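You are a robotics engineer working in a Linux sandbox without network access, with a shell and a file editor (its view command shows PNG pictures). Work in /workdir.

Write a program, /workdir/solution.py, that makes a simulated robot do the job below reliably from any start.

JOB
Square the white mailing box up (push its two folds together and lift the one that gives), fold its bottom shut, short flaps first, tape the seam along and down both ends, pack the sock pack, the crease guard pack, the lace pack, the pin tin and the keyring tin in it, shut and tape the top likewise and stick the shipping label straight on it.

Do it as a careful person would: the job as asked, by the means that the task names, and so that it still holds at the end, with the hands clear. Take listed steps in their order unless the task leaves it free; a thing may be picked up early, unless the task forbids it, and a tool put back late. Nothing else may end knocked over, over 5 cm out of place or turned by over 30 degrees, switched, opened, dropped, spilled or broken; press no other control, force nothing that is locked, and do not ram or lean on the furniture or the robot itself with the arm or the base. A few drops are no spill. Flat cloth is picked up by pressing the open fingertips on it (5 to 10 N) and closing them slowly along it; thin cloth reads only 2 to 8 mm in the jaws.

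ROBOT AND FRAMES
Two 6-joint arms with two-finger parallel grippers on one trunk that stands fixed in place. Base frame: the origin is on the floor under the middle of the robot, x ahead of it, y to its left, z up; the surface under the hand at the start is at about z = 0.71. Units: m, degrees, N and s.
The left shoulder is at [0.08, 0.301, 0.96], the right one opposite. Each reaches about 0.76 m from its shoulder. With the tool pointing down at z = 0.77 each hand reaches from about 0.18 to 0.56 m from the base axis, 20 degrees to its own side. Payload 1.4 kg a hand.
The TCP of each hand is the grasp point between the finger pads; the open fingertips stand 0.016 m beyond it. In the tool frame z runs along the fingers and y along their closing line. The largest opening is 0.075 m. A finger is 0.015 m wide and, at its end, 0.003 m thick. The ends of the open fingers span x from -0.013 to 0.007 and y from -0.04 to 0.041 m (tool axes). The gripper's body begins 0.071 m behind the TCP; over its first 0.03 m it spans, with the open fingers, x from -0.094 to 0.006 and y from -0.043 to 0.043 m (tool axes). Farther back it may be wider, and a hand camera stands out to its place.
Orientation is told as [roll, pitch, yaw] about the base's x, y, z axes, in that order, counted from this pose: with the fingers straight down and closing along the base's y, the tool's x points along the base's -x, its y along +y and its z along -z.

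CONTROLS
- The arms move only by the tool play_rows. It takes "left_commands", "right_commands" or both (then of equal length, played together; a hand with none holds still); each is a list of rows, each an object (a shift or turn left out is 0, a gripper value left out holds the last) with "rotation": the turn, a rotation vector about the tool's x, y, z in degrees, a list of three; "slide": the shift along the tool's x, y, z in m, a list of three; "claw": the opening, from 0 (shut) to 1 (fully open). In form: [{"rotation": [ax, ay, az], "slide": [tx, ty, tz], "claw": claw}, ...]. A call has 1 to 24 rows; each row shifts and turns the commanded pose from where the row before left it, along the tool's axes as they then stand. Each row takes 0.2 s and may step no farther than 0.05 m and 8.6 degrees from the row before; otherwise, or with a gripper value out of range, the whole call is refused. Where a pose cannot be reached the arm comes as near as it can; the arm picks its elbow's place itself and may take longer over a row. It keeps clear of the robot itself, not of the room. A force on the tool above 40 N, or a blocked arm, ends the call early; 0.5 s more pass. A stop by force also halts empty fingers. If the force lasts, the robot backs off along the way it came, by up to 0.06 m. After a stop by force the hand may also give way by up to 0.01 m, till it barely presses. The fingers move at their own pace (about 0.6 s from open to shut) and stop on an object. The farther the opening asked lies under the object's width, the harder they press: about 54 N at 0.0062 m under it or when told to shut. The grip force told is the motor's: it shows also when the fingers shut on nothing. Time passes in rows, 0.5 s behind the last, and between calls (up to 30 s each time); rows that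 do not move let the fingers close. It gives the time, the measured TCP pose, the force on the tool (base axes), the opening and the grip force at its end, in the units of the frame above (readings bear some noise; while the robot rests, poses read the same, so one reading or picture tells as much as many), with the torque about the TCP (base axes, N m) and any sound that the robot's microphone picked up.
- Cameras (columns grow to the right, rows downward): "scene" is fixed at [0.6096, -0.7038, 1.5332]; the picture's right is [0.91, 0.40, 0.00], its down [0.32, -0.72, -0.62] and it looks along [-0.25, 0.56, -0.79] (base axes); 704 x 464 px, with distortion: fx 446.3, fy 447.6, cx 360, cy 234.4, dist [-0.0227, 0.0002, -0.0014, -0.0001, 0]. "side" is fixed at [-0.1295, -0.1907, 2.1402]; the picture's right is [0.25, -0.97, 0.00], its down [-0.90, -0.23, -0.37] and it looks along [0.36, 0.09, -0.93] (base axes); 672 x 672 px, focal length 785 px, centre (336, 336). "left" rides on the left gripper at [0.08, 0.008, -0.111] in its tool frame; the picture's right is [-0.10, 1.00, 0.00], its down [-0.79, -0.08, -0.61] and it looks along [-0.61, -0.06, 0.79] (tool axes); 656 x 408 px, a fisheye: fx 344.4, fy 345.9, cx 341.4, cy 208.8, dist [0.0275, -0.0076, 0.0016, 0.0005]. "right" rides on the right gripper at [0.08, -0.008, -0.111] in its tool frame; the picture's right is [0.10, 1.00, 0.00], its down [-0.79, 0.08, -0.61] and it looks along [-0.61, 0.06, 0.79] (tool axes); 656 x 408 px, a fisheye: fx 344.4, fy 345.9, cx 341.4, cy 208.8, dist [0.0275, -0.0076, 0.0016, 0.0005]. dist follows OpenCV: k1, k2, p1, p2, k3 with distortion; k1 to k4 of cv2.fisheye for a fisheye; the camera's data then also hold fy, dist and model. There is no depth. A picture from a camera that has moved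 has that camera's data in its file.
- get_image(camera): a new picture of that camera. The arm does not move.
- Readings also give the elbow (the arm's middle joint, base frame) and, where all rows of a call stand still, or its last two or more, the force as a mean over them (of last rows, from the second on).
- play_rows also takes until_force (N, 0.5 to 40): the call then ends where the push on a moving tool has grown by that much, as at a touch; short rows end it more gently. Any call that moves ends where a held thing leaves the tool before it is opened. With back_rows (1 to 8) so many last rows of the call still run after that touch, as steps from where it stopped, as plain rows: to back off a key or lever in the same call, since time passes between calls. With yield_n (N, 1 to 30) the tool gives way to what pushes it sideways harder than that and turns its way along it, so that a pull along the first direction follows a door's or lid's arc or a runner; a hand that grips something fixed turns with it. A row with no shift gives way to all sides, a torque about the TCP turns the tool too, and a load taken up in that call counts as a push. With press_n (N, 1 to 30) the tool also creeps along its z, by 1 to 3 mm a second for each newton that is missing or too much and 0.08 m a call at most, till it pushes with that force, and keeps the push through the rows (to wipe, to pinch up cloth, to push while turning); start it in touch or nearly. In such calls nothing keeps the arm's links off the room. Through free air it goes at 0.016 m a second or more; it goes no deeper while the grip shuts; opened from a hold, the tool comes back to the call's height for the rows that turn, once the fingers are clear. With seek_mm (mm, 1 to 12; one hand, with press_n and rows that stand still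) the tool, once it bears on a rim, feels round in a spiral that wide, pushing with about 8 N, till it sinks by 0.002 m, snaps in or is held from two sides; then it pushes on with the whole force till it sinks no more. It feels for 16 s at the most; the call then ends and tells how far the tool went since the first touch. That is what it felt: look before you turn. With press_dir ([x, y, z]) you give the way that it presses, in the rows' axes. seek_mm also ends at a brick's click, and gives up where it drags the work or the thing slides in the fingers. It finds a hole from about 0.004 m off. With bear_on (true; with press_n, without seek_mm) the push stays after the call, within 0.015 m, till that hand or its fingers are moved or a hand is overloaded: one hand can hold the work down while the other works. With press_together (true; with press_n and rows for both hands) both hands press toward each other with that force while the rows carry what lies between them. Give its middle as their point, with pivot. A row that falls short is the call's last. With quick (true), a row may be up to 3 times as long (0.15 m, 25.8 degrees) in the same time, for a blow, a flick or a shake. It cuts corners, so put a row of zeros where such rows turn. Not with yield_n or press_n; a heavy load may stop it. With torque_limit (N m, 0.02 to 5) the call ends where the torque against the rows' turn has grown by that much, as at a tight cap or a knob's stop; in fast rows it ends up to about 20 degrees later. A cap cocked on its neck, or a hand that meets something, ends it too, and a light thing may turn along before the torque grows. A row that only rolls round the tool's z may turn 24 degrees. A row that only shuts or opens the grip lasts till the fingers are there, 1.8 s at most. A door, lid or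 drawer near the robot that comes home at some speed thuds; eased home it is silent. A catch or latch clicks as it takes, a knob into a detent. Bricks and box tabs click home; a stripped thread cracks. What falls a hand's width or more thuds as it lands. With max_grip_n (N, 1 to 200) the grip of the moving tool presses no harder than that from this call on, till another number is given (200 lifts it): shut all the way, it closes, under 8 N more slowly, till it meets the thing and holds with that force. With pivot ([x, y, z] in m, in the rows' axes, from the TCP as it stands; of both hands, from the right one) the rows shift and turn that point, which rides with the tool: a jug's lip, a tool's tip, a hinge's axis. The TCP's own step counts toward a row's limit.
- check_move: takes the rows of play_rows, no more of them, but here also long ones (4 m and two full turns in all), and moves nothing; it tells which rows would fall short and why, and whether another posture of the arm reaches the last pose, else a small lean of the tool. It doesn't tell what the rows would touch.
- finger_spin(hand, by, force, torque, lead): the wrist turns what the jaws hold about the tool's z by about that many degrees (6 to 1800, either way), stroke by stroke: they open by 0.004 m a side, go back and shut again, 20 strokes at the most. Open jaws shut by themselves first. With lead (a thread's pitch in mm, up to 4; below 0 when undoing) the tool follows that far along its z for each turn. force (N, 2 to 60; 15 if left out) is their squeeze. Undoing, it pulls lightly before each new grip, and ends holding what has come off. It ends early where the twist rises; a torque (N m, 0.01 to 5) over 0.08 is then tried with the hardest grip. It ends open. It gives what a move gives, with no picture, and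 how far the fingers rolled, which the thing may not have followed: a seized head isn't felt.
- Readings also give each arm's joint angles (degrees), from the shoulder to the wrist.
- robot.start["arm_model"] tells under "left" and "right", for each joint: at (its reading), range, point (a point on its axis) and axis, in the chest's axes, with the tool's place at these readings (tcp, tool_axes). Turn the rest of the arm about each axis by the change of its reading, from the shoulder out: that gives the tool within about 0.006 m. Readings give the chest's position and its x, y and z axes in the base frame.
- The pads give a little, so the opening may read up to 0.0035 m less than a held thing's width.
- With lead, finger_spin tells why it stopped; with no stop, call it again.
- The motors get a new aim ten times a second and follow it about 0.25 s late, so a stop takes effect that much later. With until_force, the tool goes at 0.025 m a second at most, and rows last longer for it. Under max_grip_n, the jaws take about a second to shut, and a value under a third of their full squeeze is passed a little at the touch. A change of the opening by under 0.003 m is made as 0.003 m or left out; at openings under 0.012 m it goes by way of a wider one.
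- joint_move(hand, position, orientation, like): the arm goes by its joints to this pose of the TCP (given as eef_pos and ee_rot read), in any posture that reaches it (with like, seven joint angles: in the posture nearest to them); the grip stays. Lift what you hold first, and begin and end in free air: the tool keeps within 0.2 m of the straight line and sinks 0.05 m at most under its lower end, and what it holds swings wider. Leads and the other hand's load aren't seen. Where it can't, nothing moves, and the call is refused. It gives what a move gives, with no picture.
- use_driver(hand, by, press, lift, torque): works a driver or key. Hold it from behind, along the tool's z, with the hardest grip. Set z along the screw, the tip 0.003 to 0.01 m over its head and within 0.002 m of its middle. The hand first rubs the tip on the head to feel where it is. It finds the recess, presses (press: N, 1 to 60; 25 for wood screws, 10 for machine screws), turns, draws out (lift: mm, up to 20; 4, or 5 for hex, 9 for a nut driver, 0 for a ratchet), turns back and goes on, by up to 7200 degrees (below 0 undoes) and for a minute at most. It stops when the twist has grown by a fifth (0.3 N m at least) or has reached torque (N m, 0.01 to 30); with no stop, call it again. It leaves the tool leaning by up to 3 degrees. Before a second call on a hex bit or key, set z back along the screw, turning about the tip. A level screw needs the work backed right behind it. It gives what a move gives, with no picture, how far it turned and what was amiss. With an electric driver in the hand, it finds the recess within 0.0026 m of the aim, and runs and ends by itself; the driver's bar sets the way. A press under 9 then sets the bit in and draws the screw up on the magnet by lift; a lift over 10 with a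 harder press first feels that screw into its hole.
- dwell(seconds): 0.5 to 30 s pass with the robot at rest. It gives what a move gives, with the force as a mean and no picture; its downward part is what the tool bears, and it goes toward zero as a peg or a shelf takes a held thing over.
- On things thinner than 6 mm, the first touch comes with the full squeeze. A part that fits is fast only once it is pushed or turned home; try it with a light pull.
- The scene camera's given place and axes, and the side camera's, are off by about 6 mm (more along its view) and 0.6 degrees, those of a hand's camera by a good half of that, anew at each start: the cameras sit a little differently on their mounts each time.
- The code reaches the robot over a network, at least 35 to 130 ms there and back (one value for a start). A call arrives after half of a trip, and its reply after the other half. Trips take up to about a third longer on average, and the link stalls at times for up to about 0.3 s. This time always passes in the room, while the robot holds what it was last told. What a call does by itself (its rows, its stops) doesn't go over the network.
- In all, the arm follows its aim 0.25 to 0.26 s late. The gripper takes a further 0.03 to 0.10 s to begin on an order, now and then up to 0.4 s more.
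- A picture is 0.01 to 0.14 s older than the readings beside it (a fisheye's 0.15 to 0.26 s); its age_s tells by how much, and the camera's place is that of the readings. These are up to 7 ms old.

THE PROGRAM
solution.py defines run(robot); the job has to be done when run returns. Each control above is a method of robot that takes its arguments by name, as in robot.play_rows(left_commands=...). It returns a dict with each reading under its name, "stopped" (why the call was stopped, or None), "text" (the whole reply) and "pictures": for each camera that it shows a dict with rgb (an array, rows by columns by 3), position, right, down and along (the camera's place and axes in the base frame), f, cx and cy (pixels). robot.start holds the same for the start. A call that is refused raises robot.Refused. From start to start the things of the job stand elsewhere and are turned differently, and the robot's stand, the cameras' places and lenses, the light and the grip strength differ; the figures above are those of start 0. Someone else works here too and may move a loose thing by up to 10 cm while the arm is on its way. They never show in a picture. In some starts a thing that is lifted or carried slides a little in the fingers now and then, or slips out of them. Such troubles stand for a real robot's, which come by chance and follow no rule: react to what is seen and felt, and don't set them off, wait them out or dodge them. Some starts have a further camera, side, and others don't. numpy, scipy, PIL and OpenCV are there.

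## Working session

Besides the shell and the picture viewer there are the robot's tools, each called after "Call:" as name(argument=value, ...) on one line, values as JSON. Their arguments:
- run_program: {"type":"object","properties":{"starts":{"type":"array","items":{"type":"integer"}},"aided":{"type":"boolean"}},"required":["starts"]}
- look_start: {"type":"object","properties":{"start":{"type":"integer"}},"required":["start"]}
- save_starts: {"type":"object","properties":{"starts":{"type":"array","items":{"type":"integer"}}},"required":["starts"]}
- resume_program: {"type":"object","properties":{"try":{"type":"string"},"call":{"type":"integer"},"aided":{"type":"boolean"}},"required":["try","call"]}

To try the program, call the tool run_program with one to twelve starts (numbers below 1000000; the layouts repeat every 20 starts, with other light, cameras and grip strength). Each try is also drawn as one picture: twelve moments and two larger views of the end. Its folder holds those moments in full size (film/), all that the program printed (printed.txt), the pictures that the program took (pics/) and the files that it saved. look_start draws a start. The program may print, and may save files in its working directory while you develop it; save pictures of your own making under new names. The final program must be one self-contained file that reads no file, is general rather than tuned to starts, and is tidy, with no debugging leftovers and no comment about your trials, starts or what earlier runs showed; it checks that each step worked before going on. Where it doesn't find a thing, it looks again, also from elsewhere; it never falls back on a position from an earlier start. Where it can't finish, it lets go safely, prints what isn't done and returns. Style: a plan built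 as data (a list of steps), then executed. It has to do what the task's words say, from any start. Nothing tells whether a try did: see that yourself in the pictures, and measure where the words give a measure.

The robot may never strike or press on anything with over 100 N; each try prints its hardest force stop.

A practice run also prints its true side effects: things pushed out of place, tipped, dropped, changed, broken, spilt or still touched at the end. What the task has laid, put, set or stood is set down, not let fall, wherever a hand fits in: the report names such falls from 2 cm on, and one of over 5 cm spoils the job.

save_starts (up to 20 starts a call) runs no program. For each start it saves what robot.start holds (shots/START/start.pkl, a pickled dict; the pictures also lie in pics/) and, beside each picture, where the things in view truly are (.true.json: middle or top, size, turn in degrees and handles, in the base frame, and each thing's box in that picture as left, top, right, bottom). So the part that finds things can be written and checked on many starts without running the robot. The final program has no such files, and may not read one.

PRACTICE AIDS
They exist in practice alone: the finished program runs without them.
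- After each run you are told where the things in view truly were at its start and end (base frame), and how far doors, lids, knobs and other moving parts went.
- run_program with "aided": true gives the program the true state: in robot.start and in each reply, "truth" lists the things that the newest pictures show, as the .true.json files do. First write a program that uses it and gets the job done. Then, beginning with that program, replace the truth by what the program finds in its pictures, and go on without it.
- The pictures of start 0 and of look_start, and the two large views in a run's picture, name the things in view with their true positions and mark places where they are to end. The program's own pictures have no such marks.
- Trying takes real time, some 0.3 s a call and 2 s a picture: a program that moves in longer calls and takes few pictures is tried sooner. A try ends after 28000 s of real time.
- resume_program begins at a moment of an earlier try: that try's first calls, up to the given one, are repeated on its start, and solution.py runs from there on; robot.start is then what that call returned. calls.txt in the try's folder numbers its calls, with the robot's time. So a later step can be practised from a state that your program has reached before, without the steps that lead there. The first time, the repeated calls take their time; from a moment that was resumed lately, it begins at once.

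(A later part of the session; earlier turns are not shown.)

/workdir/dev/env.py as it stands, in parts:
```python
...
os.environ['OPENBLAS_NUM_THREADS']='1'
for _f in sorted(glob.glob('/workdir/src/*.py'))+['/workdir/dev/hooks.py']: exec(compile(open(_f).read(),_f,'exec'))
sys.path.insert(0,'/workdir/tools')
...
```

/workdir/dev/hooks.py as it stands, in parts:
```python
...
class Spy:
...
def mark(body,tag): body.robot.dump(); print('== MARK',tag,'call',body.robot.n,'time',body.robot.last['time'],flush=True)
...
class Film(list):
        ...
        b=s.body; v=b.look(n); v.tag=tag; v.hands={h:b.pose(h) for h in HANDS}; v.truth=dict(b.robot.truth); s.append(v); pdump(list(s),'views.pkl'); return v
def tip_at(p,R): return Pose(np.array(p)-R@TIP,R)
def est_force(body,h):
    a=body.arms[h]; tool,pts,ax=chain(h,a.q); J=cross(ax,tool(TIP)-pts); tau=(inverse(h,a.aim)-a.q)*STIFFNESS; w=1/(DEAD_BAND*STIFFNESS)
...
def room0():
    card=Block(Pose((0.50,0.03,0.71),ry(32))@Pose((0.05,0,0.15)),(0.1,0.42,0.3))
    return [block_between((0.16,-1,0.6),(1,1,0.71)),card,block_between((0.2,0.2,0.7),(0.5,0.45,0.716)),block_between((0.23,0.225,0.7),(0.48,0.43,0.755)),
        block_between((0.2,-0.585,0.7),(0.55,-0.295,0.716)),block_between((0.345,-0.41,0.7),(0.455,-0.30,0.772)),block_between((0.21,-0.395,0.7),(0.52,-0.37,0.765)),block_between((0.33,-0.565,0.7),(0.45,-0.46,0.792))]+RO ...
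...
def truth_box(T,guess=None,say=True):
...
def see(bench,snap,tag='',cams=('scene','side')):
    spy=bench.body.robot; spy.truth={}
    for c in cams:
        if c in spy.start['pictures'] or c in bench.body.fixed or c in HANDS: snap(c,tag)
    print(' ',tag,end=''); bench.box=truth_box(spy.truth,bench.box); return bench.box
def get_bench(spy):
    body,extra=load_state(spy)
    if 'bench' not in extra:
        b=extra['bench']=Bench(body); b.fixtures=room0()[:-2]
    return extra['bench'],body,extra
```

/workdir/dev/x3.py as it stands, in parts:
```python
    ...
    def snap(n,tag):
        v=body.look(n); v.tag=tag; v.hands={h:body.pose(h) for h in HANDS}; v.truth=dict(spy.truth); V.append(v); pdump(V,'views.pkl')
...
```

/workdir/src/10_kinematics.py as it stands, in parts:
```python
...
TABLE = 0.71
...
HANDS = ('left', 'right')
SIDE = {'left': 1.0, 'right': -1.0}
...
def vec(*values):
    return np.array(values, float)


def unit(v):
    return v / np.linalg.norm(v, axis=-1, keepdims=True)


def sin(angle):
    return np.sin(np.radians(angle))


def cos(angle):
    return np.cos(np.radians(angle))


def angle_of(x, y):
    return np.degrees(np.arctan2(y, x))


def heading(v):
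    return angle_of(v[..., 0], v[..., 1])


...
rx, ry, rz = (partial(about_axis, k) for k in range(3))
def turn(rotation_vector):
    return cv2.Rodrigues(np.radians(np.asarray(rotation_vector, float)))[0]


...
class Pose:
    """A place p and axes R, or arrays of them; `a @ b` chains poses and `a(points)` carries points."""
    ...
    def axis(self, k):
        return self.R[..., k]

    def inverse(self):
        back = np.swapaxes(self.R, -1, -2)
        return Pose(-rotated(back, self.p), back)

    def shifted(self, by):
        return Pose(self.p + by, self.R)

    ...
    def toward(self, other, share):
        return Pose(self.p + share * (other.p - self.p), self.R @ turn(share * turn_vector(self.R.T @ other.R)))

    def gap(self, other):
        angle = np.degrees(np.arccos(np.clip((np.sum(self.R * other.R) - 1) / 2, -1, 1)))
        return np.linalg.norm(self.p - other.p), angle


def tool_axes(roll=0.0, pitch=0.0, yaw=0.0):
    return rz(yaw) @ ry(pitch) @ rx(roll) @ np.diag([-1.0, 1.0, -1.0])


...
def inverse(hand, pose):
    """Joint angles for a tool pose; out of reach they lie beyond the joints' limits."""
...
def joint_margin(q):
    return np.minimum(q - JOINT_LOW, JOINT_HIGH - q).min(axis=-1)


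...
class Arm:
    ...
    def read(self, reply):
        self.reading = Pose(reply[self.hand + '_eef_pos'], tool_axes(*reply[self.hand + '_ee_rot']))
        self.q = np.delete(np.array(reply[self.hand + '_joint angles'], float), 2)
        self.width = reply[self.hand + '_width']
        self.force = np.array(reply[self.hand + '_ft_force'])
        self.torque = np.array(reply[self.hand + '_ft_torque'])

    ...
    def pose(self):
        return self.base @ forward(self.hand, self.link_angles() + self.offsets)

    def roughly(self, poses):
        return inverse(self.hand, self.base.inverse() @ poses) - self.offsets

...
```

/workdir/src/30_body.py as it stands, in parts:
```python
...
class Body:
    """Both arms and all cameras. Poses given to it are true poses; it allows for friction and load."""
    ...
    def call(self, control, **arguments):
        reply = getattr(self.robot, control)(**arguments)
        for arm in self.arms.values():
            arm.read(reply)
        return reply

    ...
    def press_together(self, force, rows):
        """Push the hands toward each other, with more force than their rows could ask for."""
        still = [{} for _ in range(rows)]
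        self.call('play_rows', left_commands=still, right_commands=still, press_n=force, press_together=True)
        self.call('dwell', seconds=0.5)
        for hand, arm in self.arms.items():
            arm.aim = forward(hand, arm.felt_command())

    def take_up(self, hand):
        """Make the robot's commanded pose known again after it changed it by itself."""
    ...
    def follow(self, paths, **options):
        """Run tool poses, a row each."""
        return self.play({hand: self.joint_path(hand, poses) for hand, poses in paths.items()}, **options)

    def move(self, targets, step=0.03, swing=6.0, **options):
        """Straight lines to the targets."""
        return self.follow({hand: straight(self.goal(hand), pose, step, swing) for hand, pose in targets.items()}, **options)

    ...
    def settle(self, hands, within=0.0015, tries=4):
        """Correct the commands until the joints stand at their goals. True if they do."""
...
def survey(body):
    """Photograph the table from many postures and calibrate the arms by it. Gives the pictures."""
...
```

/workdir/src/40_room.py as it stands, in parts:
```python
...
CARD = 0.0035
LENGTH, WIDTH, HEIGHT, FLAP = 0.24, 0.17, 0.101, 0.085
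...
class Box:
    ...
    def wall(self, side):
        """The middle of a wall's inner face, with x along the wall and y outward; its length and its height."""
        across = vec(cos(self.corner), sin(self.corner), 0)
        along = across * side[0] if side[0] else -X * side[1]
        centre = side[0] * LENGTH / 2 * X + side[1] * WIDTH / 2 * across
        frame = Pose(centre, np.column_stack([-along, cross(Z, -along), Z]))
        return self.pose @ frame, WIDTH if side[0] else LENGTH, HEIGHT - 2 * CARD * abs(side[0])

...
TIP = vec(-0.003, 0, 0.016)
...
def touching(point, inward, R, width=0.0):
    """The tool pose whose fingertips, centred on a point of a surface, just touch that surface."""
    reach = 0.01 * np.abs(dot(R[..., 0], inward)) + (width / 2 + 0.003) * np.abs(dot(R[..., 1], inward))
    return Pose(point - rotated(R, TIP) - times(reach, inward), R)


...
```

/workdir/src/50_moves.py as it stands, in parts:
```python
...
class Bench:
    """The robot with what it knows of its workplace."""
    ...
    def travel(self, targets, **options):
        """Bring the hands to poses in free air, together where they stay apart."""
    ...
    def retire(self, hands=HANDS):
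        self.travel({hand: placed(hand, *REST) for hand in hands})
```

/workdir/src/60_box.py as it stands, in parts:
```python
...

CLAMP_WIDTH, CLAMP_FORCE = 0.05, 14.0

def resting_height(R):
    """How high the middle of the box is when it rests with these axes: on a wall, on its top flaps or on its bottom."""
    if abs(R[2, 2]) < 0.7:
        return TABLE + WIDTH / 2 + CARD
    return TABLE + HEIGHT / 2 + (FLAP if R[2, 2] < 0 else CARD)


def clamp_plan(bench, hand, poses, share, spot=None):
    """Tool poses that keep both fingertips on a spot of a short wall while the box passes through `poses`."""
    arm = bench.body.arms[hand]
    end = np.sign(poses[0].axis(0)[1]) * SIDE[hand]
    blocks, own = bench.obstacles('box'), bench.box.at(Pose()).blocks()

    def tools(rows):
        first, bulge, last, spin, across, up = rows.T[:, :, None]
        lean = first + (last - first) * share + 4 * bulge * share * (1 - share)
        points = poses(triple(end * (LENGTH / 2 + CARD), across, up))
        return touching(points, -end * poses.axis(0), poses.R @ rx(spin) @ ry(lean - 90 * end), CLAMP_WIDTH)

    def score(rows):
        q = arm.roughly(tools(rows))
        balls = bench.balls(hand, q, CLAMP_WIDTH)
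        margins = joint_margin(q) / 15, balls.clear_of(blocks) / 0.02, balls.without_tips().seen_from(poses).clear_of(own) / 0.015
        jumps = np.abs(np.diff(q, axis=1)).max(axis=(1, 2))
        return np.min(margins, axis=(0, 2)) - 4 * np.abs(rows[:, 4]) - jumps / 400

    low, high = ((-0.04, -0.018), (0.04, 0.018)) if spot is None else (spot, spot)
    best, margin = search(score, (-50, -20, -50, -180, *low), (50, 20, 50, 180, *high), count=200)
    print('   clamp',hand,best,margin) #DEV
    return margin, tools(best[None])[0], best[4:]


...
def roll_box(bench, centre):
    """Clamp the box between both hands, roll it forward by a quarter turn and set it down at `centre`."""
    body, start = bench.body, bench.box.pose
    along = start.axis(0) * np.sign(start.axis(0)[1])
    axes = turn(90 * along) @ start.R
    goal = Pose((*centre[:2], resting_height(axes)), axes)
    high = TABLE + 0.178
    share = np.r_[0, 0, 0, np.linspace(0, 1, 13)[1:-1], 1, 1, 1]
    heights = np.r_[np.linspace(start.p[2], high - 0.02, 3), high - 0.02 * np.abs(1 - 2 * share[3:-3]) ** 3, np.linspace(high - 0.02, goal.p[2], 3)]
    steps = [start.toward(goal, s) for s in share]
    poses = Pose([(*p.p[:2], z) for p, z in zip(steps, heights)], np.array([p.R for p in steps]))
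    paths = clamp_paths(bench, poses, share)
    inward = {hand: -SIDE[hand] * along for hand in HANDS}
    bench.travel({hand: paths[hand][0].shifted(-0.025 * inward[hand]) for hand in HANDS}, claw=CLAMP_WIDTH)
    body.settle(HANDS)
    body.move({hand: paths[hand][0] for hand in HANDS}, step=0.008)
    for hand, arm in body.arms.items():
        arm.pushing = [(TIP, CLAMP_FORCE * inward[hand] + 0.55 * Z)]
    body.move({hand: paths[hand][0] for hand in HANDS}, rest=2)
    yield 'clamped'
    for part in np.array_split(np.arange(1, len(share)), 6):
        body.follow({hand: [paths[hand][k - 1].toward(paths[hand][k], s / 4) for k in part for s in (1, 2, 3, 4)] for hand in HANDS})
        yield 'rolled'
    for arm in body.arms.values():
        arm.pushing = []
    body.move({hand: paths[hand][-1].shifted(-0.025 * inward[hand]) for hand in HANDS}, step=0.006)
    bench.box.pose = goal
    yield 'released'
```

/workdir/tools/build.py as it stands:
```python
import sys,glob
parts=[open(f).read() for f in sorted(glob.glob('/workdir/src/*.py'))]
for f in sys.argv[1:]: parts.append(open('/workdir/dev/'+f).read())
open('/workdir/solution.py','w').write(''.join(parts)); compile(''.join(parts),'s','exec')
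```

```bash
cd /workdir; cat > dev/x10.py <<'EOF'
def run(robot):
    spy=Spy(robot); bench,body,extra=get_bench(spy); snap=Film(body); L,R=body.arms['left'],body.arms['right']
    def st(tag):
        spy.truth={}; snap('scene'); b=truth_box(spy.truth,say=False)
        rel=[(b.pose.inverse()(body.pose(h)(TIP))*1000).round(0) for h in HANDS]
        print(tag,*rel,'u',b.pose.R[:,0].round(2),'rot %.0f'%angle_of(b.pose.R[0,2],-b.pose.R[2,2]),b.corner,'Fy',L.force[1],R.force[1],b.pose.p,[round(v) for v in b.flaps.values()])
        return b
    start=bench.box.pose; centre=(0.335,0)
    along = start.axis(0) * np.sign(start.axis(0)[1])
    axes = turn(90 * along) @ start.R
    goal = Pose((*centre[:2], resting_height(axes)), axes)
    share = np.r_[0, np.linspace(0, 1, 16), 1]
    heights = TABLE+0.0885*cos(90*share)+0.1355*sin(90*share)+np.r_[0,np.full(16,0.005),0]
    steps = [start.toward(goal, s) for s in share]
    poses = Pose([(*p.p[:2], z) for p, z in zip(steps, heights)], np.array([p.R for p in steps]))
    G={h:body.goal(h) for h in HANDS}
    paths={}
    for hand,(first,bulge,last,spin) in (('left',(-30.326,-4.502,-32.18,-144.447)),('right',(-25.463,-14.845,-29.733,36.93))):
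        end = np.sign(poses[0].axis(0)[1]) * SIDE[hand]
        lean = first + (last - first) * share + 4 * bulge * share * (1 - share)
        paths[hand]=touching(poses(vec(end * (LENGTH / 2 + CARD), 0.04, 0.011)), -end * poses.axis(0), poses.R @ rx(spin) @ ry(lean - 90 * end), CLAMP_WIDTH)
        print(paths[hand][0].gap(G[hand]), joint_margin(body.arms[hand].roughly(paths[hand])).min())
    for h,a in body.arms.items(): a.pushing=[(TIP,-SIDE[h]*12*Y+0.55*Z)]
    body.move(G,rest=2)
    for ks in np.array_split(np.arange(1,18),9):
        body.follow({hand: [paths[hand][k - 1].toward(paths[hand][k], s / 3) for k in ks for s in (1,2,3)] for hand in HANDS}); b=st(ks[-1])
        if abs(b.pose.p[2]-heights[ks[-1]])>0.02: break
    else:
        for arm in body.arms.values(): arm.pushing = []
        body.move({h: body.goal(h) for h in HANDS},rest=1)
        body.move({h: paths[h][-1].shifted(0.025*SIDE[h]*Y) for h in HANDS}, step=0.006); see(bench,snap,'free'); bench.retire(); see(bench,snap,'end'); mark(body,'end')
EOF
python3 tools/build.py hooks.py x10.py
```

```text
(no output)
```

Call:
resume_program(try="021_start0", call=121, aided=true)

```text
start 0: the program ran to its end; ended at 200 s after 7 calls; force stops 0; side effects: none; picture: runs/029_start0/film.png
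truly, at the start (base frame, m): white mailing box middle [0.335, 0.035, 0.712], turned -90.0 degrees; sock pack middle [0.445, 0.37, 0.735], turned -90.0 degrees; white mailing box inside top [0.29, 0.035, 0.798], turned -90.0 degrees; crease guard pack middle [0.35, 0.375, 0.733], turned -90.0 degrees; lace pack middle [0.26, 0.38, 0.729], turned -90.0 degrees; pin tin middle [0.405, 0.25, 0.729], turned -90.0 degrees; keyring tin middle [0.29, 0.255, 0.727], turned -90.0 degrees; shipping label middle [0.37, -0.512, 0.791], turned -90.0 degrees; prize board middle [0.35, 0.325, 0.713], turned -90.0 degrees; white mailing box back bottom flap middle [0.241, -0.135, 0.722], turned to 0.0 degrees (shut 90.0, open 0.0); white mailing box front bottom flap middle [0.241, 0.035, 0.712], turned to 0.0 degrees (shut 90.0, open 0.0); white mailing box left bottom flap middle [0.245, 0.07, 0.719], turned to 0.0 degrees (shut 90.0, open 0.0); white mailing box back wall middle [0.335, -0.135, 0.722], turned to 178.0 degrees (shut 90.0, open 0.0); white mailing box left wall middle [0.335, 0.07, 0.719], turned to 2.0 degrees (shut 90.0, open 0.0); white mailing box right bottom flap middle [0.245, -0.17, 0.715], turned to -0.0 degrees (shut 90.0, open 0.0); white mailing box right wall middle [0.335, -0.17, 0.715], turned to 2.0 degrees (shut 90.0, open 0.0)
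truly, at the end (base frame, m): white mailing box middle [0.318, 0.051, 0.712], turned -92.0 degrees; sock pack middle [0.445, 0.37, 0.735], turned -90.0 degrees; crease guard pack middle [0.35, 0.375, 0.733], turned -90.0 degrees; lace pack middle [0.26, 0.38, 0.729], turned -90.0 degrees; pin tin middle [0.405, 0.25, 0.729], turned -90.0 degrees; keyring tin middle [0.29, 0.255, 0.727], turned -90.0 degrees; shipping label middle [0.37, -0.512, 0.791], turned -90.0 degrees; white mailing box left wall middle [0.322, 0.153, 0.797], turned to 76.5 degrees (shut 90.0, open 0.0); white mailing box right wall middle [0.313, -0.09, 0.796], turned to 76.5 degrees (shut 90.0, open 0.0); white mailing box back wall middle [0.317, 0.012, 0.881], turned to 103.5 degrees (shut 90.0, open 0.0); white mailing box right top flap middle [0.403, -0.093, 0.796], turned to -0.0 degrees (shut 90.0, open 0.0); white mailing box left top flap middle [0.412, 0.15, 0.797], turned to 0.5 degrees (shut 90.0, open 0.0); white mailing box back top flap middle [0.411, 0.008, 0.881], turned to 0.1 degrees (shut 90.0, open 0.0); white mailing box left bottom flap middle [0.232, 0.156, 0.797], turned to -0.0 degrees (shut 90.0, open 0.0); white mailing box back bottom flap middle [0.223, 0.015, 0.881], turned to 0.1 degrees (shut 90.0, open 0.0); white mailing box right bottom flap middle [0.223, -0.087, 0.796], turned to -0.0 degrees (shut 90.0, open 0.0)
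truly, parts that move: white mailing box back bottom flap turns from 90 (shut) to 0 (open) degrees: 0 at the start, 0 to 0.1 on the way, 0.1 at the end; white mailing box front bottom flap turns from 90 (shut) to 0 (open) degrees: 0 at the start, 0 to 0 on the way, 0 at the end; white mailing box left bottom flap turns from 90 (shut) to 0 (open) degrees: 0 at the start, 0 to 0 on the way, -0 at the end; white mailing box back wall turns from 90 (shut) to 0 (open) degrees: 178 at the start, 90.3 to 178 on the way, 103.5 at the end; white mailing box left wall turns from 90 (shut) to 0 (open) degrees: 2 at the start, 2 to 89.7 on the way, 76.5 at the end; white mailing box right bottom flap turns from 90 (shut) to 0 (open) degrees: -0 at the start, -0 to -0 on the way, -0 at the end; white mailing box right wall turns from 90 (shut) to 0 (open) degrees: 2 at the start, 2 to 89.7 on the way, 76.5 at the end; white mailing box right top flap turns from 90 (shut) to 0 (open) degrees: -0 at the start, -0 to -0 on the way, -0 at the end
== RESUMED 121
(np.float64(0.000247342822590676), np.float64(0.01171626730034072)) 17.718258280763138
(np.float64(0.00024718429048219343), np.float64(0.011548005638010119)) 17.089158619277512
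2 [100.  59.  11.] [-124.  -17.  -20.] u [-0.13  0.94 -0.32] rot 0 114.9 Fy 0.8 -2.5 [0.339 0.019 0.837] [0, 0, 0, 0, 0, 0, 0, 0]
4 [82. 82. 13.] [-133.    1.   -9.] u [-0.11  0.92 -0.36] rot -0 118.8 Fy 1.7 -1.9 [0.337 0.021 0.841] [0, 0, 0, 0, 0, 0, 0, 0]
6 [ 93. 106.  27.] [-132.  108.   36.] u [0.04 1.   0.  ] rot 0 103.5 Fy 0.8 -0.3 [0.318 0.032 0.797] [0, 0, 0, 0, 0, 0, 0, 0]
```

```bash
cd /workdir; cat > dev/x11.py <<'EOF'
def run(robot):
    spy=Spy(robot); bench,body,extra=get_bench(spy); snap=Film(body); L,R=body.arms['left'],body.arms['right']
    G={h:body.goal(h) for h in HANDS}
    def st(tag):
        spy.truth={}; snap('scene'); b=truth_box(spy.truth,say=False)
        rel=[(b.pose.inverse()(body.pose(h)(TIP))*1000).round(0) for h in HANDS]
        print(tag,*rel,b.corner,*['e%s F%s'%(((body.pose(h).p-body.goal(h).p)*1000).round(0),body.arms[h].force) for h in HANDS],b.pose.p)
    for h,a in body.arms.items(): a.pushing=[(TIP,-SIDE[h]*12*Y)]
    body.move(G,rest=2); st('clamp')
    for d in (0.004,0.008,0.012,0.016,0.02,0.026,0.032):
        body.move({h:G[h].shifted(-d*Z) for h in HANDS},step=0.002,rest=1); st(d)
    snap('left'); snap('right')
EOF
python3 tools/build.py hooks.py x11.py
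```

```text
(no output)
```

Call:
resume_program(try="021_start0", call=121, aided=true)

```text
start 0: the program ran to its end; ended at 205 s after 18 calls; force stops 0; side effects: prize carton right is still touched; prize carton left is still touched; picture: runs/030_start0/film.png
truly, at the start (base frame, m): white mailing box middle [0.335, 0.035, 0.712], turned -90.0 degrees; sock pack middle [0.445, 0.37, 0.735], turned -90.0 degrees; white mailing box inside top [0.29, 0.035, 0.798], turned -90.0 degrees; crease guard pack middle [0.35, 0.375, 0.733], turned -90.0 degrees; lace pack middle [0.26, 0.38, 0.729], turned -90.0 degrees; pin tin middle [0.405, 0.25, 0.729], turned -90.0 degrees; keyring tin middle [0.29, 0.255, 0.727], turned -90.0 degrees; shipping label middle [0.37, -0.512, 0.791], turned -90.0 degrees; prize board middle [0.35, 0.325, 0.713], turned -90.0 degrees; white mailing box back bottom flap middle [0.241, -0.135, 0.722], turned to 0.0 degrees (shut 90.0, open 0.0); white mailing box front bottom flap middle [0.241, 0.035, 0.712], turned to 0.0 degrees (shut 90.0, open 0.0); white mailing box left bottom flap middle [0.245, 0.07, 0.719], turned to 0.0 degrees (shut 90.0, open 0.0); white mailing box back wall middle [0.335, -0.135, 0.722], turned to 178.0 degrees (shut 90.0, open 0.0); white mailing box left wall middle [0.335, 0.07, 0.719], turned to 2.0 degrees (shut 90.0, open 0.0); white mailing box right bottom flap middle [0.245, -0.17, 0.715], turned to -0.0 degrees (shut 90.0, open 0.0); white mailing box right wall middle [0.335, -0.17, 0.715], turned to 2.0 degrees (shut 90.0, open 0.0)
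truly, at the end (base frame, m): white mailing box middle [0.331, 0.016, 0.712], turned -90.0 degrees; sock pack middle [0.445, 0.37, 0.735], turned -90.0 degrees; crease guard pack middle [0.35, 0.375, 0.733], turned -90.0 degrees; lace pack middle [0.26, 0.38, 0.729], turned -90.0 degrees; pin tin middle [0.405, 0.25, 0.729], turned -90.0 degrees; keyring tin middle [0.29, 0.255, 0.727], turned -90.0 degrees; shipping label middle [0.37, -0.512, 0.791], turned -90.0 degrees; white mailing box right wall middle [0.331, -0.107, 0.799], turned to 89.5 degrees (shut 90.0, open 0.0); white mailing box left wall middle [0.331, 0.137, 0.799], turned to 89.5 degrees (shut 90.0, open 0.0); white mailing box left bottom flap middle [0.241, 0.137, 0.799], turned to -0.0 degrees (shut 90.0, open 0.0); white mailing box right bottom flap middle [0.241, -0.107, 0.798], turned to -0.0 degrees (shut 90.0, open 0.0); white mailing box right top flap middle [0.421, -0.107, 0.798], turned to -0.0 degrees (shut 90.0, open 0.0); white mailing box left top flap middle [0.421, 0.137, 0.799], turned to 0.5 degrees (shut 90.0, open 0.0); white mailing box back wall middle [0.331, 0.015, 0.885], turned to 90.6 degrees (shut 90.0, open 0.0); white mailing box back bottom flap middle [0.237, 0.015, 0.885], turned to 0.0 degrees (shut 90.0, open 0.0); white mailing box back top flap middle [0.425, 0.014, 0.885], turned to 0.0 degrees (shut 90.0, open 0.0)
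truly, parts that move: white mailing box back bottom flap turns from 90 (shut) to 0 (open) degrees: 0 at the start, 0 to 0 on the way, 0 at the end; white mailing box front bottom flap turns from 90 (shut) to 0 (open) degrees: 0 at the start, 0 to 0 on the way, 0 at the end; white mailing box left bottom flap turns from 90 (shut) to 0 (open) degrees: 0 at the start, 0 to 0 on the way, -0 at the end; white mailing box back wall turns from 90 (shut) to 0 (open) degrees: 178 at the start, 90.2 to 178 on the way, 90.6 at the end; white mailing box left wall turns from 90 (shut) to 0 (open) degrees: 2 at the start, 2 to 89.8 on the way, 89.5 at the end; white mailing box right bottom flap turns from 90 (shut) to 0 (open) degrees: -0 at the start, -0 to -0 on the way, -0 at the end; white mailing box right wall turns from 90 (shut) to 0 (open) degrees: 2 at the start, 2 to 89.8 on the way, 89.5 at the end; white mailing box right top flap turns from 90 (shut) to 0 (open) degrees: -0 at the start, -0 to -0 on the way, -0 at the end
== RESUMED 121
clamp [128.  38.   7.] [-127.   39.    7.] 90.2 e[-5. -0. -2.] F[ 0.6 11.6  1.8] e[-5. -0. -0.] F[  0.1 -12.    1.7] [0.33  0.016 0.799]
0.004 [128.  38.   7.] [-128.   39.    7.] 90.2 e[-5. -1.  2.] F[-1.9 13.7  6. ] e[-4. -0.  3.] F[ -2.6 -14.6   4.1] [0.33  0.016 0.799]
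0.008 [128.  38.   7.] [-127.   39.    7.] 90.4 e[-5. -1.  6.] F[-2.9 15.7  5.8] e[-4. -0.  7.] F[ -2.9 -16.8   5.9] [0.33  0.015 0.799]
0.012 [128.  38.   6.] [-127.   39.    6.] 90.5 e[-5. -1. 10.] F[-2.8 16.1  5.4] e[-4. -1. 10.] F[ -2.3 -16.6   6.2] [0.331 0.015 0.799]
0.016 [128.  38.   6.] [-127.   39.    6.] 90.5 e[-5. -1. 13.] F[-2.3 16.2  7.7] e[-4. -1. 15.] F[ -2.3 -17.    7.9] [0.331 0.016 0.799]
0.02 [128.  38.   6.] [-127.   39.    6.] 90.4 e[-4. -1. 17.] F[-1.5 15.2  8.6] e[-4. -1. 18.] F[ -2.6 -16.2   8.6] [0.331 0.015 0.799]
0.026 [128.  37.   6.] [-127.   39.    6.] 90.6 e[-5. -1. 22.] F[-1.2 16.6  9.8] e[-4. -1. 23.] F[ -1.2 -17.2  10.1] [0.331 0.015 0.799]
0.032 [128.  37.   6.] [-127.   39.    6.] 90.6 e[-4. -0. 27.] F[-0.6 16.4 11.9] e[-4. -1. 29.] F[ -1.3 -17.7  13.5] [0.331 0.015 0.799]
```

```bash
cd /workdir
python3 - <<'EOF'
s=open('/workdir/src/60_box.py').read()
new='''

# ---------------------------------------------------------------- squaring the flat box up

def tip_at(point, R):
    return Pose(point - R @ TIP, R)


class Folds:
    """The ground plan of the lying box: the origin is under the fold that stays down, y points away from the other."""

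    def __init__(self, box):
        along = unit(box.pose.axis(0) * (1, 1, 0))
        corner = box.wall((0, -1))[0].p + LENGTH / 2 * along
        self.frame = Pose((*corner[:2], TABLE), rz(heading(along) - 90))

    def tool(self, y, z, tilt):
        """Shut fingertips at this place, the hand leaning to the left by `tilt`."""
        return self.frame @ tip_at(vec(0, y, z), tool_axes(-tilt))

    def force(self, y, z):
        return [(TIP, self.frame.R @ vec(0, y, z))]

    @staticmethod
    def rising(angle):
        """Where the fold that gives is, when its wall has come up by this angle."""
        return vec(-LENGTH - WIDTH * cos(angle), WIDTH * sin(angle))


def push_folds(bench):
    """Push the two folds together and lift the one that gives, until the walls stand."""
    body, folds = bench.body, Folds(bench.box)
    left, right = (body.arms[hand] for hand in HANDS)
    span = LENGTH + WIDTH + 0.008

    def hover(gap, height):
        return {'left': folds.tool(0.003 + gap, height, 25), 'right': folds.tool(0.003 - span - gap, height, 0)}

    def squeeze(near, far, force, tilts, **options):
        way = unit(vec(*near) - far)
        left.pushing, right.pushing = folds.force(-force * way[0], -0.5), folds.force(*force * way)
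        body.move({'left': folds.tool(*near, tilts[0]), 'right': folds.tool(*far, tilts[1])}, step=0.008, swing=2, **options)

    bench.travel(hover(0.01, 0.05), claw=0)
    body.move(hover(0.01, 0.025))
    body.settle(HANDS)
    body.move(hover(0.008, 0.002), step=0.008, rest=1)
    body.move(hover(0, 0.002), step=0.004, rest=1)
    for lift, force in ((0, 6), (0.03, 6), (0.03, 12)):
        squeeze((0.003, 0.002), (0.003 - np.sqrt(span ** 2 - lift ** 2), 0.002 + lift), force, (25, 0), rest=1 + force // 6)
    body.press_together(28, 15)
    body.press_together(13, 10)
    yield 'opened'
    for angle, force in ((15, 13), (25, 10), (40, 7), (60, 5), (80, 4), (95, 3)):
        shift = np.interp(angle, (20, 80), (0.001, -0.075))
        tilts = np.interp(angle, (20, 90), (25, 55)), np.interp(angle, (30, 110), (0, 15))
        squeeze((shift, 0.002), folds.rising(angle) + (shift - 0.006, 0.002), force, tilts, rest=1)
        yield angle
    left.pushing, right.pushing = [], folds.force(2.5, -8)
    folds.frame = folds.frame @ Pose((0, shift, 0))
    body.move({'right': folds.tool(*folds.rising(98) + (-0.002, 0.0035), 10)}, step=0.008)
    body.move({'left': folds.tool(0.08, 0.085, 55)})
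    body.move({'left': folds.tool(0.17, 0.15, 55)})
    body.take_up('left')
    yield 'standing'
    yield from bend_over(bench, folds, 100, 16)


def bend_over(bench, folds, angle, seconds):
    """With the right fingertips on the risen fold, hold the walls far past square, so that the creases take a set."""
    body, arm = bench.body, bench.body.arms['right']
    arm.pushing = folds.force(2, -8)
    body.follow({'right': [folds.tool(*folds.rising(a) + (0, 0.0035), 10) for a in np.arange(angle, 139, 4)]}, rest=1)
    body.call('dwell', seconds=seconds)
    yield 'held'
    arm.pushing = []
    body.follow({'right': [folds.tool(*folds.rising(a) + (0, 0.0075), 10) for a in np.arange(135, 89, -5)]})
    body.move({'right': folds.tool(*folds.rising(90) + (-0.02, 0.04), 10)})
    body.take_up('right')
    yield 'bent'
'''
open('/workdir/src/55_square.py','w').write(new)
s=s.replace("""    high = TABLE + 0.178
    share = np.r_[0, 0, 0, np.linspace(0, 1, 13)[1:-1], 1, 1, 1]
    heights = np.r_[np.linspace(start.p[2], high - 0.02, 3), high - 0.02 * np.abs(1 - 2 * share[3:-3]) ** 3, np.linspace(high - 0.02, goal.p[2], 3)]
""","""    share = np.r_[0, np.linspace(0, 1, 16), 1]
    heights = start.p[2] + (start.p[2] - TABLE) * (cos(90 * share) - 1) + (goal.p[2] - TABLE) * sin(90 * share) + np.r_[0, np.full(16, 0.006), 0]
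""").replace("for s in (1, 2, 3, 4)]","for s in (1, 2, 3)]").replace("s / 4)","s / 3)").replace("0.05, 14.0","0.05, 10.0").replace("    print('   clamp',hand,best,margin) #DEV\n","")
open('/workdir/src/60_box.py','w').write(s)
h=open('/workdir/dev/hooks.py').read().replace("def tip_at(p,R): return Pose(np.array(p)-R@TIP,R)\n","")
h+='''def new_bench(spy):
    body=Body(spy); spy.body=body; b=Bench(body); b.fixtures=room0()[:-2]; spy.extra['bench']=b; spy.extra['views']=None
    survey(body); return b,body,spy.extra
'''
open('/workdir/dev/hooks.py','w').write(h)
EOF
cat > dev/x12.py <<'EOF'
def run(robot):
    spy=Spy(robot); box0=truth_box(spy.truth); bench,body,extra=new_bench(spy); snap=Film(body); bench.box=box0
    def st(tag):
        spy.truth={}; snap('scene'); b=truth_box(spy.truth,say=False)
        print(tag,'th %.0f rot %.0f'%(180-b.corner,angle_of(b.pose.R[0,2],-b.pose.R[2,2])),b.pose.p,b.pose.R[:,0].round(2),end=' | '); return b
    for tag in push_folds(bench):
        if tag in('opened',40,95,'standing','held','bent'): b=st(tag)
    body.call('dwell',seconds=1); print(); bench.box=st('free'); mark(body,'squared')
    for tag in roll_box(bench,(0.335,0)):
        b=st(tag)
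        if tag=='clamped': mark(body,tag)
        if tag=='rolled' and b.pose.p[2]<0.80: return
    bench.retire(); see(bench,snap,'end'); mark(body,'end')
EOF
python3 tools/build.py hooks.py x12.py; grep -n "def calibrate" -A12 src/20_cameras.py | head -30
```

```text
184:def calibrate(arms, shots):
185-    """Fit both arms' offsets, bases and camera mounts to `shots`: (view, link angles, pose read) each."""
186-    views = [view for view, _, _ in shots]
187-    told = {}
188-    for hand in HANDS:
189-        mounts = [reading.inverse() @ view.pose for view, _, reading in shots if view.name == hand]
190-        told[hand] = Pose(np.mean([m.p for m in mounts], axis=0), Rotation.from_matrix([m.R for m in mounts]).mean().as_matrix())
191-
192-    def unpack(x):
193-        parts = {}
194-        for hand, v in zip(HANDS, x.reshape(2, -1) * ARM_SPREAD + ARM_TYPICAL):
195-            base = Pose().turned(turn((*v[15:], 0)), shoulder(hand)).shifted(v[12:15])
196-            parts[hand] = v[:6], base, Pose(told[hand].p + v[6:9], turn(v[9:12]) @ told[hand].R)
```

Call:
run_program(starts=[20,40,60], aided=true)

```text
start 20: the program ran to its end; ended at 156 s after 86 calls; force stops 1, the hardest at 40 N; side effects: prize carton right is still touched; prize carton left is still touched; picture: runs/031_start20/film.png
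truly, at the start (base frame, m): white mailing box middle [0.335, 0.035, 0.712], turned -90.0 degrees; sock pack middle [0.445, 0.37, 0.735], turned -90.0 degrees; white mailing box inside top [0.29, 0.035, 0.798], turned -90.0 degrees; crease guard pack middle [0.35, 0.375, 0.733], turned -90.0 degrees; lace pack middle [0.26, 0.38, 0.729], turned -90.0 degrees; pin tin middle [0.405, 0.25, 0.729], turned -90.0 degrees; keyring tin middle [0.29, 0.255, 0.727], turned -90.0 degrees; shipping label middle [0.37, -0.512, 0.791], turned -90.0 degrees; white mailing box left bottom flap middle [0.245, 0.07, 0.719], turned to 0.0 degrees (shut 90.0, open 0.0); white mailing box front bottom flap middle [0.241, 0.035, 0.712], turned to 0.0 degrees (shut 90.0, open 0.0); white mailing box left wall middle [0.335, 0.07, 0.719], turned to 2.0 degrees (shut 90.0, open 0.0); white mailing box back bottom flap middle [0.241, -0.135, 0.722], turned to 0.0 degrees (shut 90.0, open 0.0); white mailing box back wall middle [0.335, -0.135, 0.722], turned to 178.0 degrees (shut 90.0, open 0.0); white mailing box left top flap middle [0.425, 0.07, 0.719], turned to 0.0 degrees (shut 90.0, open 0.0); white mailing box front top flap middle [0.429, 0.035, 0.712], turned to 0.0 degrees (shut 90.0, open 0.0); white mailing box right bottom flap middle [0.245, -0.17, 0.715], turned to -0.0 degrees (shut 90.0, open 0.0)
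truly, at the end (base frame, m): white mailing box middle [0.336, 0.006, 0.712], turned -94.0 degrees; sock pack middle [0.445, 0.37, 0.735], turned -90.0 degrees; white mailing box inside top [0.292, 0.009, 0.798], turned -94.0 degrees; crease guard pack middle [0.35, 0.375, 0.733], turned -90.0 degrees; lace pack middle [0.26, 0.38, 0.729], turned -90.0 degrees; pin tin middle [0.405, 0.25, 0.729], turned -90.0 degrees; keyring tin middle [0.29, 0.255, 0.727], turned -90.0 degrees; shipping label middle [0.37, -0.512, 0.791], turned -90.0 degrees; white mailing box right wall middle [0.327, -0.115, 0.799], turned to 90.5 degrees (shut 90.0, open 0.0); white mailing box left wall middle [0.346, 0.128, 0.799], turned to 90.5 degrees (shut 90.0, open 0.0); white mailing box right top flap middle [0.416, -0.122, 0.799], turned to -0.0 degrees (shut 90.0, open 0.0); white mailing box left top flap middle [0.436, 0.121, 0.799], turned to -0.0 degrees (shut 90.0, open 0.0); white mailing box left bottom flap middle [0.256, 0.135, 0.799], turned to -0.0 degrees (shut 90.0, open 0.0); white mailing box right bottom flap middle [0.237, -0.108, 0.799], turned to -0.0 degrees (shut 90.0, open 0.0); white mailing box back wall middle [0.336, 0.008, 0.885], turned to 89.5 degrees (shut 90.0, open 0.0); white mailing box back top flap middle [0.43, 0.0, 0.885], turned to -0.0 degrees (shut 90.0, open 0.0)
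truly, parts that move: white mailing box left bottom flap turns from 90 (shut) to 0 (open) degrees: 0 at the start, 0 to 0 on the way, -0 at the end; white mailing box front bottom flap turns from 90 (shut) to 0 (open) degrees: 0 at the start, 0 to 0 on the way, 0 at the end; white mailing box left wall turns from 90 (shut) to 0 (open) degrees: 2 at the start, 2 to 135 on the way, 90.5 at the end; white mailing box back bottom flap turns from 90 (shut) to 0 (open) degrees: 0 at the start, 0 to 0 on the way, -0 at the end; white mailing box back wall turns from 90 (shut) to 0 (open) degrees: 178 at the start, 45 to 178 on the way, 89.5 at the end; white mailing box left top flap turns from 90 (shut) to 0 (open) degrees: 0 at the start, 0 to 0 on the way, -0 at the end; white mailing box front top flap turns from 90 (shut) to 0 (open) degrees: 0 at the start, 0 to 0.3 on the way, 0.3 at the end; white mailing box right bottom flap turns from 90 (shut) to 0 (open) degrees: -0 at the start, -0 to -0 on the way, -0 at the end
   box [ 0.335 -0.05   0.717] u [ 0.  1. -0.] w [ 1. -0.  0.] yaw 89.9 corner 178.0 fit mm 1.1/9 B:0,-0,0,0 T:0,0,0,0
  !! 46 83.6 play_rows {'stopped in row 10 (left hand)': 'the force on the tool passed its limit at 40 N (the readings are from after the stop); the commanded pose is now the measured one'} stopped in row 10 (left hand): the force on the tool passed its limit at 40 N (the readings are from after the stop); the commanded pose is now the measured one
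opened th 6 rot 0 [ 0.332 -0.051  0.733] [ 0.02  1.   -0.05] | 40 th 42 rot 0 [ 0.336 -0.057  0.77 ] [0.1 1.  0. ] | 95 th 93 rot -0 [ 0.341 -0.033  0.799] [0.12 0.99 0.01] | standing th 102 rot 0 [ 0.341 -0.014  0.796] [ 0.06  1.   -0.  ] | held th 135 rot -0 [0.341 0.06  0.774] [ 0.07  1.   -0.  ] | bent th 94 rot 0 [0.336 0.008 0.798] [ 0.08  1.   -0.  ] | 
free th 94 rot 0 [0.336 0.008 0.798] [ 0.08  1.   -0.  ] | == MARK squared call 74 time 133.2
clamped th 91 rot 0 [0.336 0.006 0.799] [ 0.09  1.   -0.  ] | == MARK clamped call 84 time 153.2
rolled th 90 rot 0 [0.336 0.007 0.799] [ 0.08  1.   -0.  ] |

start 40: the program ran to its end; ended at 159 s after 86 calls; force stops 0; side effects: none; picture: runs/031_start40/film.png
truly, at the start (base frame, m): white mailing box middle [0.335, 0.035, 0.712], turned -90.0 degrees; sock pack middle [0.445, 0.37, 0.735], turned -90.0 degrees; white mailing box inside top [0.29, 0.035, 0.798], turned -90.0 degrees; crease guard pack middle [0.35, 0.375, 0.733], turned -90.0 degrees; lace pack middle [0.26, 0.38, 0.729], turned -90.0 degrees; pin tin middle [0.405, 0.25, 0.729], turned -90.0 degrees; keyring tin middle [0.29, 0.255, 0.727], turned -90.0 degrees; shipping label middle [0.37, -0.512, 0.791], turned -90.0 degrees; white mailing box front bottom flap middle [0.241, 0.035, 0.712], turned to 0.0 degrees (shut 90.0, open 0.0); white mailing box left bottom flap middle [0.245, 0.07, 0.719], turned to 0.0 degrees (shut 90.0, open 0.0); white mailing box left wall middle [0.335, 0.07, 0.719], turned to 2.0 degrees (shut 90.0, open 0.0); white mailing box back bottom flap middle [0.241, -0.135, 0.722], turned to 0.0 degrees (shut 90.0, open 0.0); white mailing box back wall middle [0.335, -0.135, 0.722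], turned to 178.0 degrees (shut 90.0, open 0.0); white mailing box right bottom flap middle [0.245, -0.17, 0.715], turned to -0.0 degrees (shut 90.0, open 0.0); white mailing box right wall middle [0.335, -0.17, 0.715], turned to 2.0 degrees (shut 90.0, open 0.0); white mailing box front top flap middle [0.429, 0.035, 0.712], turned to 0.0 degrees (shut 90.0, open 0.0)
truly, at the end (base frame, m): white mailing box middle [0.335, 0.069, 0.712], turned -91.0 degrees; sock pack middle [0.445, 0.37, 0.735], turned -90.0 degrees; white mailing box inside top [0.291, 0.069, 0.798], turned -91.0 degrees; crease guard pack middle [0.35, 0.375, 0.733], turned -90.0 degrees; lace pack middle [0.26, 0.38, 0.729], turned -90.0 degrees; pin tin middle [0.405, 0.25, 0.729], turned -90.0 degrees; keyring tin middle [0.29, 0.255, 0.727], turned -90.0 degrees; shipping label middle [0.37, -0.512, 0.791], turned -90.0 degrees; white mailing box back wall middle [0.333, -0.101, 0.722], turned to 178.0 degrees (shut 90.0, open 0.0); white mailing box right wall middle [0.333, -0.137, 0.715], turned to 2.0 degrees (shut 90.0, open 0.0); white mailing box left wall middle [0.336, 0.104, 0.719], turned to 2.0 degrees (shut 90.0, open 0.0); white mailing box right bottom flap middle [0.243, -0.135, 0.715], turned to -0.0 degrees (shut 90.0, open 0.0); white mailing box back bottom flap middle [0.239, -0.1, 0.721], turned to 0.2 degrees (shut 90.0, open 0.0); white mailing box right top flap middle [0.423, -0.137, 0.715], turned to -0.0 degrees (shut 90.0, open 0.0); white mailing box left top flap middle [0.426, 0.103, 0.719], turned to 0.1 degrees (shut 90.0, open 0.0); white mailing box back top flap middle [0.427, -0.102, 0.721], turned to 0.2 degrees (shut 90.0, open 0.0)
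truly, parts that move: white mailing box front bottom flap turns from 90 (shut) to 0 (open) degrees: 0 at the start, 0 to 0 on the way, 0 at the end; white mailing box left bottom flap turns from 90 (shut) to 0 (open) degrees: 0 at the start, 0 to 0.1 on the way, 0.1 at the end; white mailing box left wall turns from 90 (shut) to 0 (open) degrees: 2 at the start, 2 to 2.1 on the way, 2 at the end; white mailing box back bottom flap turns from 90 (shut) to 0 (open) degrees: 0 at the start, 0 to 0.2 on the way, 0.2 at the end; white mailing box back wall turns from 90 (shut) to 0 (open) degrees: 178 at the start, 178 to 178 on the way, 178 at the end; white mailing box right bottom flap turns from 90 (shut) to 0 (open) degrees: -0 at the start, -0 to -0 on the way, -0 at the end; white mailing box right wall turns from 90 (shut) to 0 (open) degrees: 2 at the start, 2 to 2 on the way, 2 at the end; white mailing box front top flap turns from 90 (shut) to 0 (open) degrees: 0 at the start, 0 to 0 on the way, 0 at the end
   box [ 0.335 -0.05   0.717] u [0. 1. 0.] w [ 1. -0. -0.] yaw 90.0 corner 178.0 fit mm 1.2/9 B:0,-0,0,0 T:0,0,0,0
opened th 2 rot -0 [ 0.332 -0.051  0.733] [ 0.01  1.   -0.08] | 40 th 2 rot 0 [ 0.334 -0.016  0.717] [0.01 1.   0.  ] | 95 th 2 rot -0 [ 0.334 -0.016  0.717] [0.01 1.   0.  ] | standing th 2 rot -0 [ 0.334 -0.016  0.717] [0.01 1.   0.  ] | held th 2 rot -0 [ 0.334 -0.016  0.717] [0.01 1.   0.  ] | bent th 2 rot 0 [ 0.334 -0.016  0.717] [0.01 1.   0.  ] | 
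free th 2 rot 0 [ 0.334 -0.016  0.717] [0.01 1.   0.  ] | == MARK squared call 74 time 133.9
clamped th 2 rot -0 [ 0.334 -0.016  0.717] [0.01 1.   0.  ] | == MARK clamped call 84 time 155.8
rolled th 2 rot -0 [ 0.334 -0.016  0.717] [0.01 1.   0.  ] |

start 60: the program ran to its end; ended at 156 s after 86 calls; force stops 0; side effects: none; picture: runs/031_start60/film.png
truly, at the start (base frame, m): white mailing box middle [0.335, 0.035, 0.712], turned -90.0 degrees; sock pack middle [0.445, 0.37, 0.735], turned -90.0 degrees; white mailing box inside top [0.29, 0.035, 0.798], turned -90.0 degrees; crease guard pack middle [0.35, 0.375, 0.733], turned -90.0 degrees; lace pack middle [0.26, 0.38, 0.729], turned -90.0 degrees; pin tin middle [0.405, 0.25, 0.729], turned -90.0 degrees; keyring tin middle [0.29, 0.255, 0.727], turned -90.0 degrees; shipping label middle [0.37, -0.512, 0.791], turned -90.0 degrees; prize board middle [0.35, 0.325, 0.713], turned -90.0 degrees; white mailing box back bottom flap middle [0.241, -0.135, 0.722], turned to 0.0 degrees (shut 90.0, open 0.0); white mailing box back wall middle [0.335, -0.135, 0.722], turned to 178.0 degrees (shut 90.0, open 0.0); white mailing box front bottom flap middle [0.241, 0.035, 0.712], turned to 0.0 degrees (shut 90.0, open 0.0); white mailing box left bottom flap middle [0.245, 0.07, 0.719], turned to 0.0 degrees (shut 90.0, open 0.0); white mailing box right bottom flap middle [0.245, -0.17, 0.715], turned to -0.0 degrees (shut 90.0, open 0.0); white mailing box left wall middle [0.335, 0.07, 0.719], turned to 2.0 degrees (shut 90.0, open 0.0); white mailing box right wall middle [0.335, -0.17, 0.715], turned to 2.0 degrees (shut 90.0, open 0.0)
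truly, at the end (base frame, m): white mailing box middle [0.343, 0.129, 0.716], turned -102.0 degrees; sock pack middle [0.445, 0.37, 0.735], turned -90.0 degrees; white mailing box inside top [0.299, 0.135, 0.803], turned -102.0 degrees; crease guard pack middle [0.35, 0.375, 0.733], turned -90.0 degrees; lace pack middle [0.26, 0.38, 0.729], turned -90.0 degrees; pin tin middle [0.41, 0.262, 0.729], turned -88.0 degrees; keyring tin middle [0.3, 0.286, 0.727], turned -74.0 degrees; shipping label middle [0.37, -0.512, 0.791], turned -90.0 degrees; white mailing box back top flap middle [0.399, -0.055, 0.751], turned to 0.0 degrees (shut 90.0, open 0.0); white mailing box left wall middle [0.351, 0.165, 0.74], turned to 12.5 degrees (shut 90.0, open 0.0); white mailing box back wall middle [0.307, -0.034, 0.751], turned to 167.5 degrees (shut 90.0, open 0.0); white mailing box right top flap middle [0.387, -0.089, 0.727], turned to -0.0 degrees (shut 90.0, open 0.0); white mailing box right wall middle [0.299, -0.07, 0.727], turned to 12.5 degrees (shut 90.0, open 0.0); white mailing box left bottom flap middle [0.263, 0.184, 0.74], turned to 0.1 degrees (shut 90.0, open 0.0); white mailing box left top flap middle [0.439, 0.145, 0.74], turned to 0.1 degrees (shut 90.0, open 0.0); white mailing box front bottom flap middle [0.251, 0.149, 0.716], turned to 0.0 degrees (shut 90.0, open 0.0)
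truly, parts that move: white mailing box back bottom flap turns from 90 (shut) to 0 (open) degrees: 0 at the start, 0 to 0 on the way, -0 at the end; white mailing box back wall turns from 90 (shut) to 0 (open) degrees: 178 at the start, 69.7 to 178 on the way, 167.5 at the end; white mailing box front bottom flap turns from 90 (shut) to 0 (open) degrees: 0 at the start, 0 to 0 on the way, 0 at the end; white mailing box left bottom flap turns from 90 (shut) to 0 (open) degrees: 0 at the start, 0 to 0.1 on the way, 0.1 at the end; white mailing box right bottom flap turns from 90 (shut) to 0 (open) degrees: -0 at the start, -0 to -0 on the way, -0 at the end; white mailing box left wall turns from 90 (shut) to 0 (open) degrees: 2 at the start, 2 to 110.3 on the way, 12.5 at the end; white mailing box right wall turns from 90 (shut) to 0 (open) degrees: 2 at the start, 2 to 110.3 on the way, 12.5 at the end; white mailing box left top flap turns from 90 (shut) to 0 (open) degrees: 0 at the start, 0 to 0.1 on the way, 0.1 at the end
   box [ 0.335 -0.05   0.717] u [0. 1. 0.] w [ 1. -0.  0.] yaw 90.0 corner 178.0 fit mm 0.6/8 B:0,-0,0,0 T:0,0,0,0
opened th 13 rot -0 [ 0.334 -0.049  0.733] [0. 1. 0.] | 40 th 45 rot -0 [ 0.34  -0.055  0.774] [0.01 1.   0.  ] | 95 th 102 rot 3 [ 0.338 -0.036  0.806] [ 0.02  1.   -0.02] | standing th 36 rot -0 [0.341 0.024 0.765] [-0.02  1.    0.03] | held th 36 rot -0 [0.341 0.024 0.765] [-0.02  1.    0.03] | bent th 36 rot -0 [0.341 0.024 0.765] [-0.02  1.    0.03] | 
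free th 36 rot -0 [0.341 0.024 0.765] [-0.02  1.    0.03] | == MARK squared call 74 time 133.1
clamped th 12 rot -0 [0.325 0.047 0.734] [0.21 0.98 0.04] | == MARK clamped call 84 time 153.3
rolled th 12 rot -0 [0.325 0.047 0.734] [0.21 0.98 0.04] |
```

```bash
cd /workdir; R=runs/031_start20 tools/v 3 0.75 0 2 3 4 7 8; tail -14 runs/031_start20/calls.txt
```

```text
9
73 133.2 s dwell
74 133.4 s get_image
75 141.6 s play_rows
76 144.4 s play_rows
77 145.4 s play_rows
78 146.7 s play_rows
79 147.9 s play_rows
80 149.1 s play_rows
81 150.4 s play_rows
82 151.8 s play_rows
83 153.2 s play_rows
84 153.3 s get_image
85 155.9 s play_rows
86 156.0 s get_image
```

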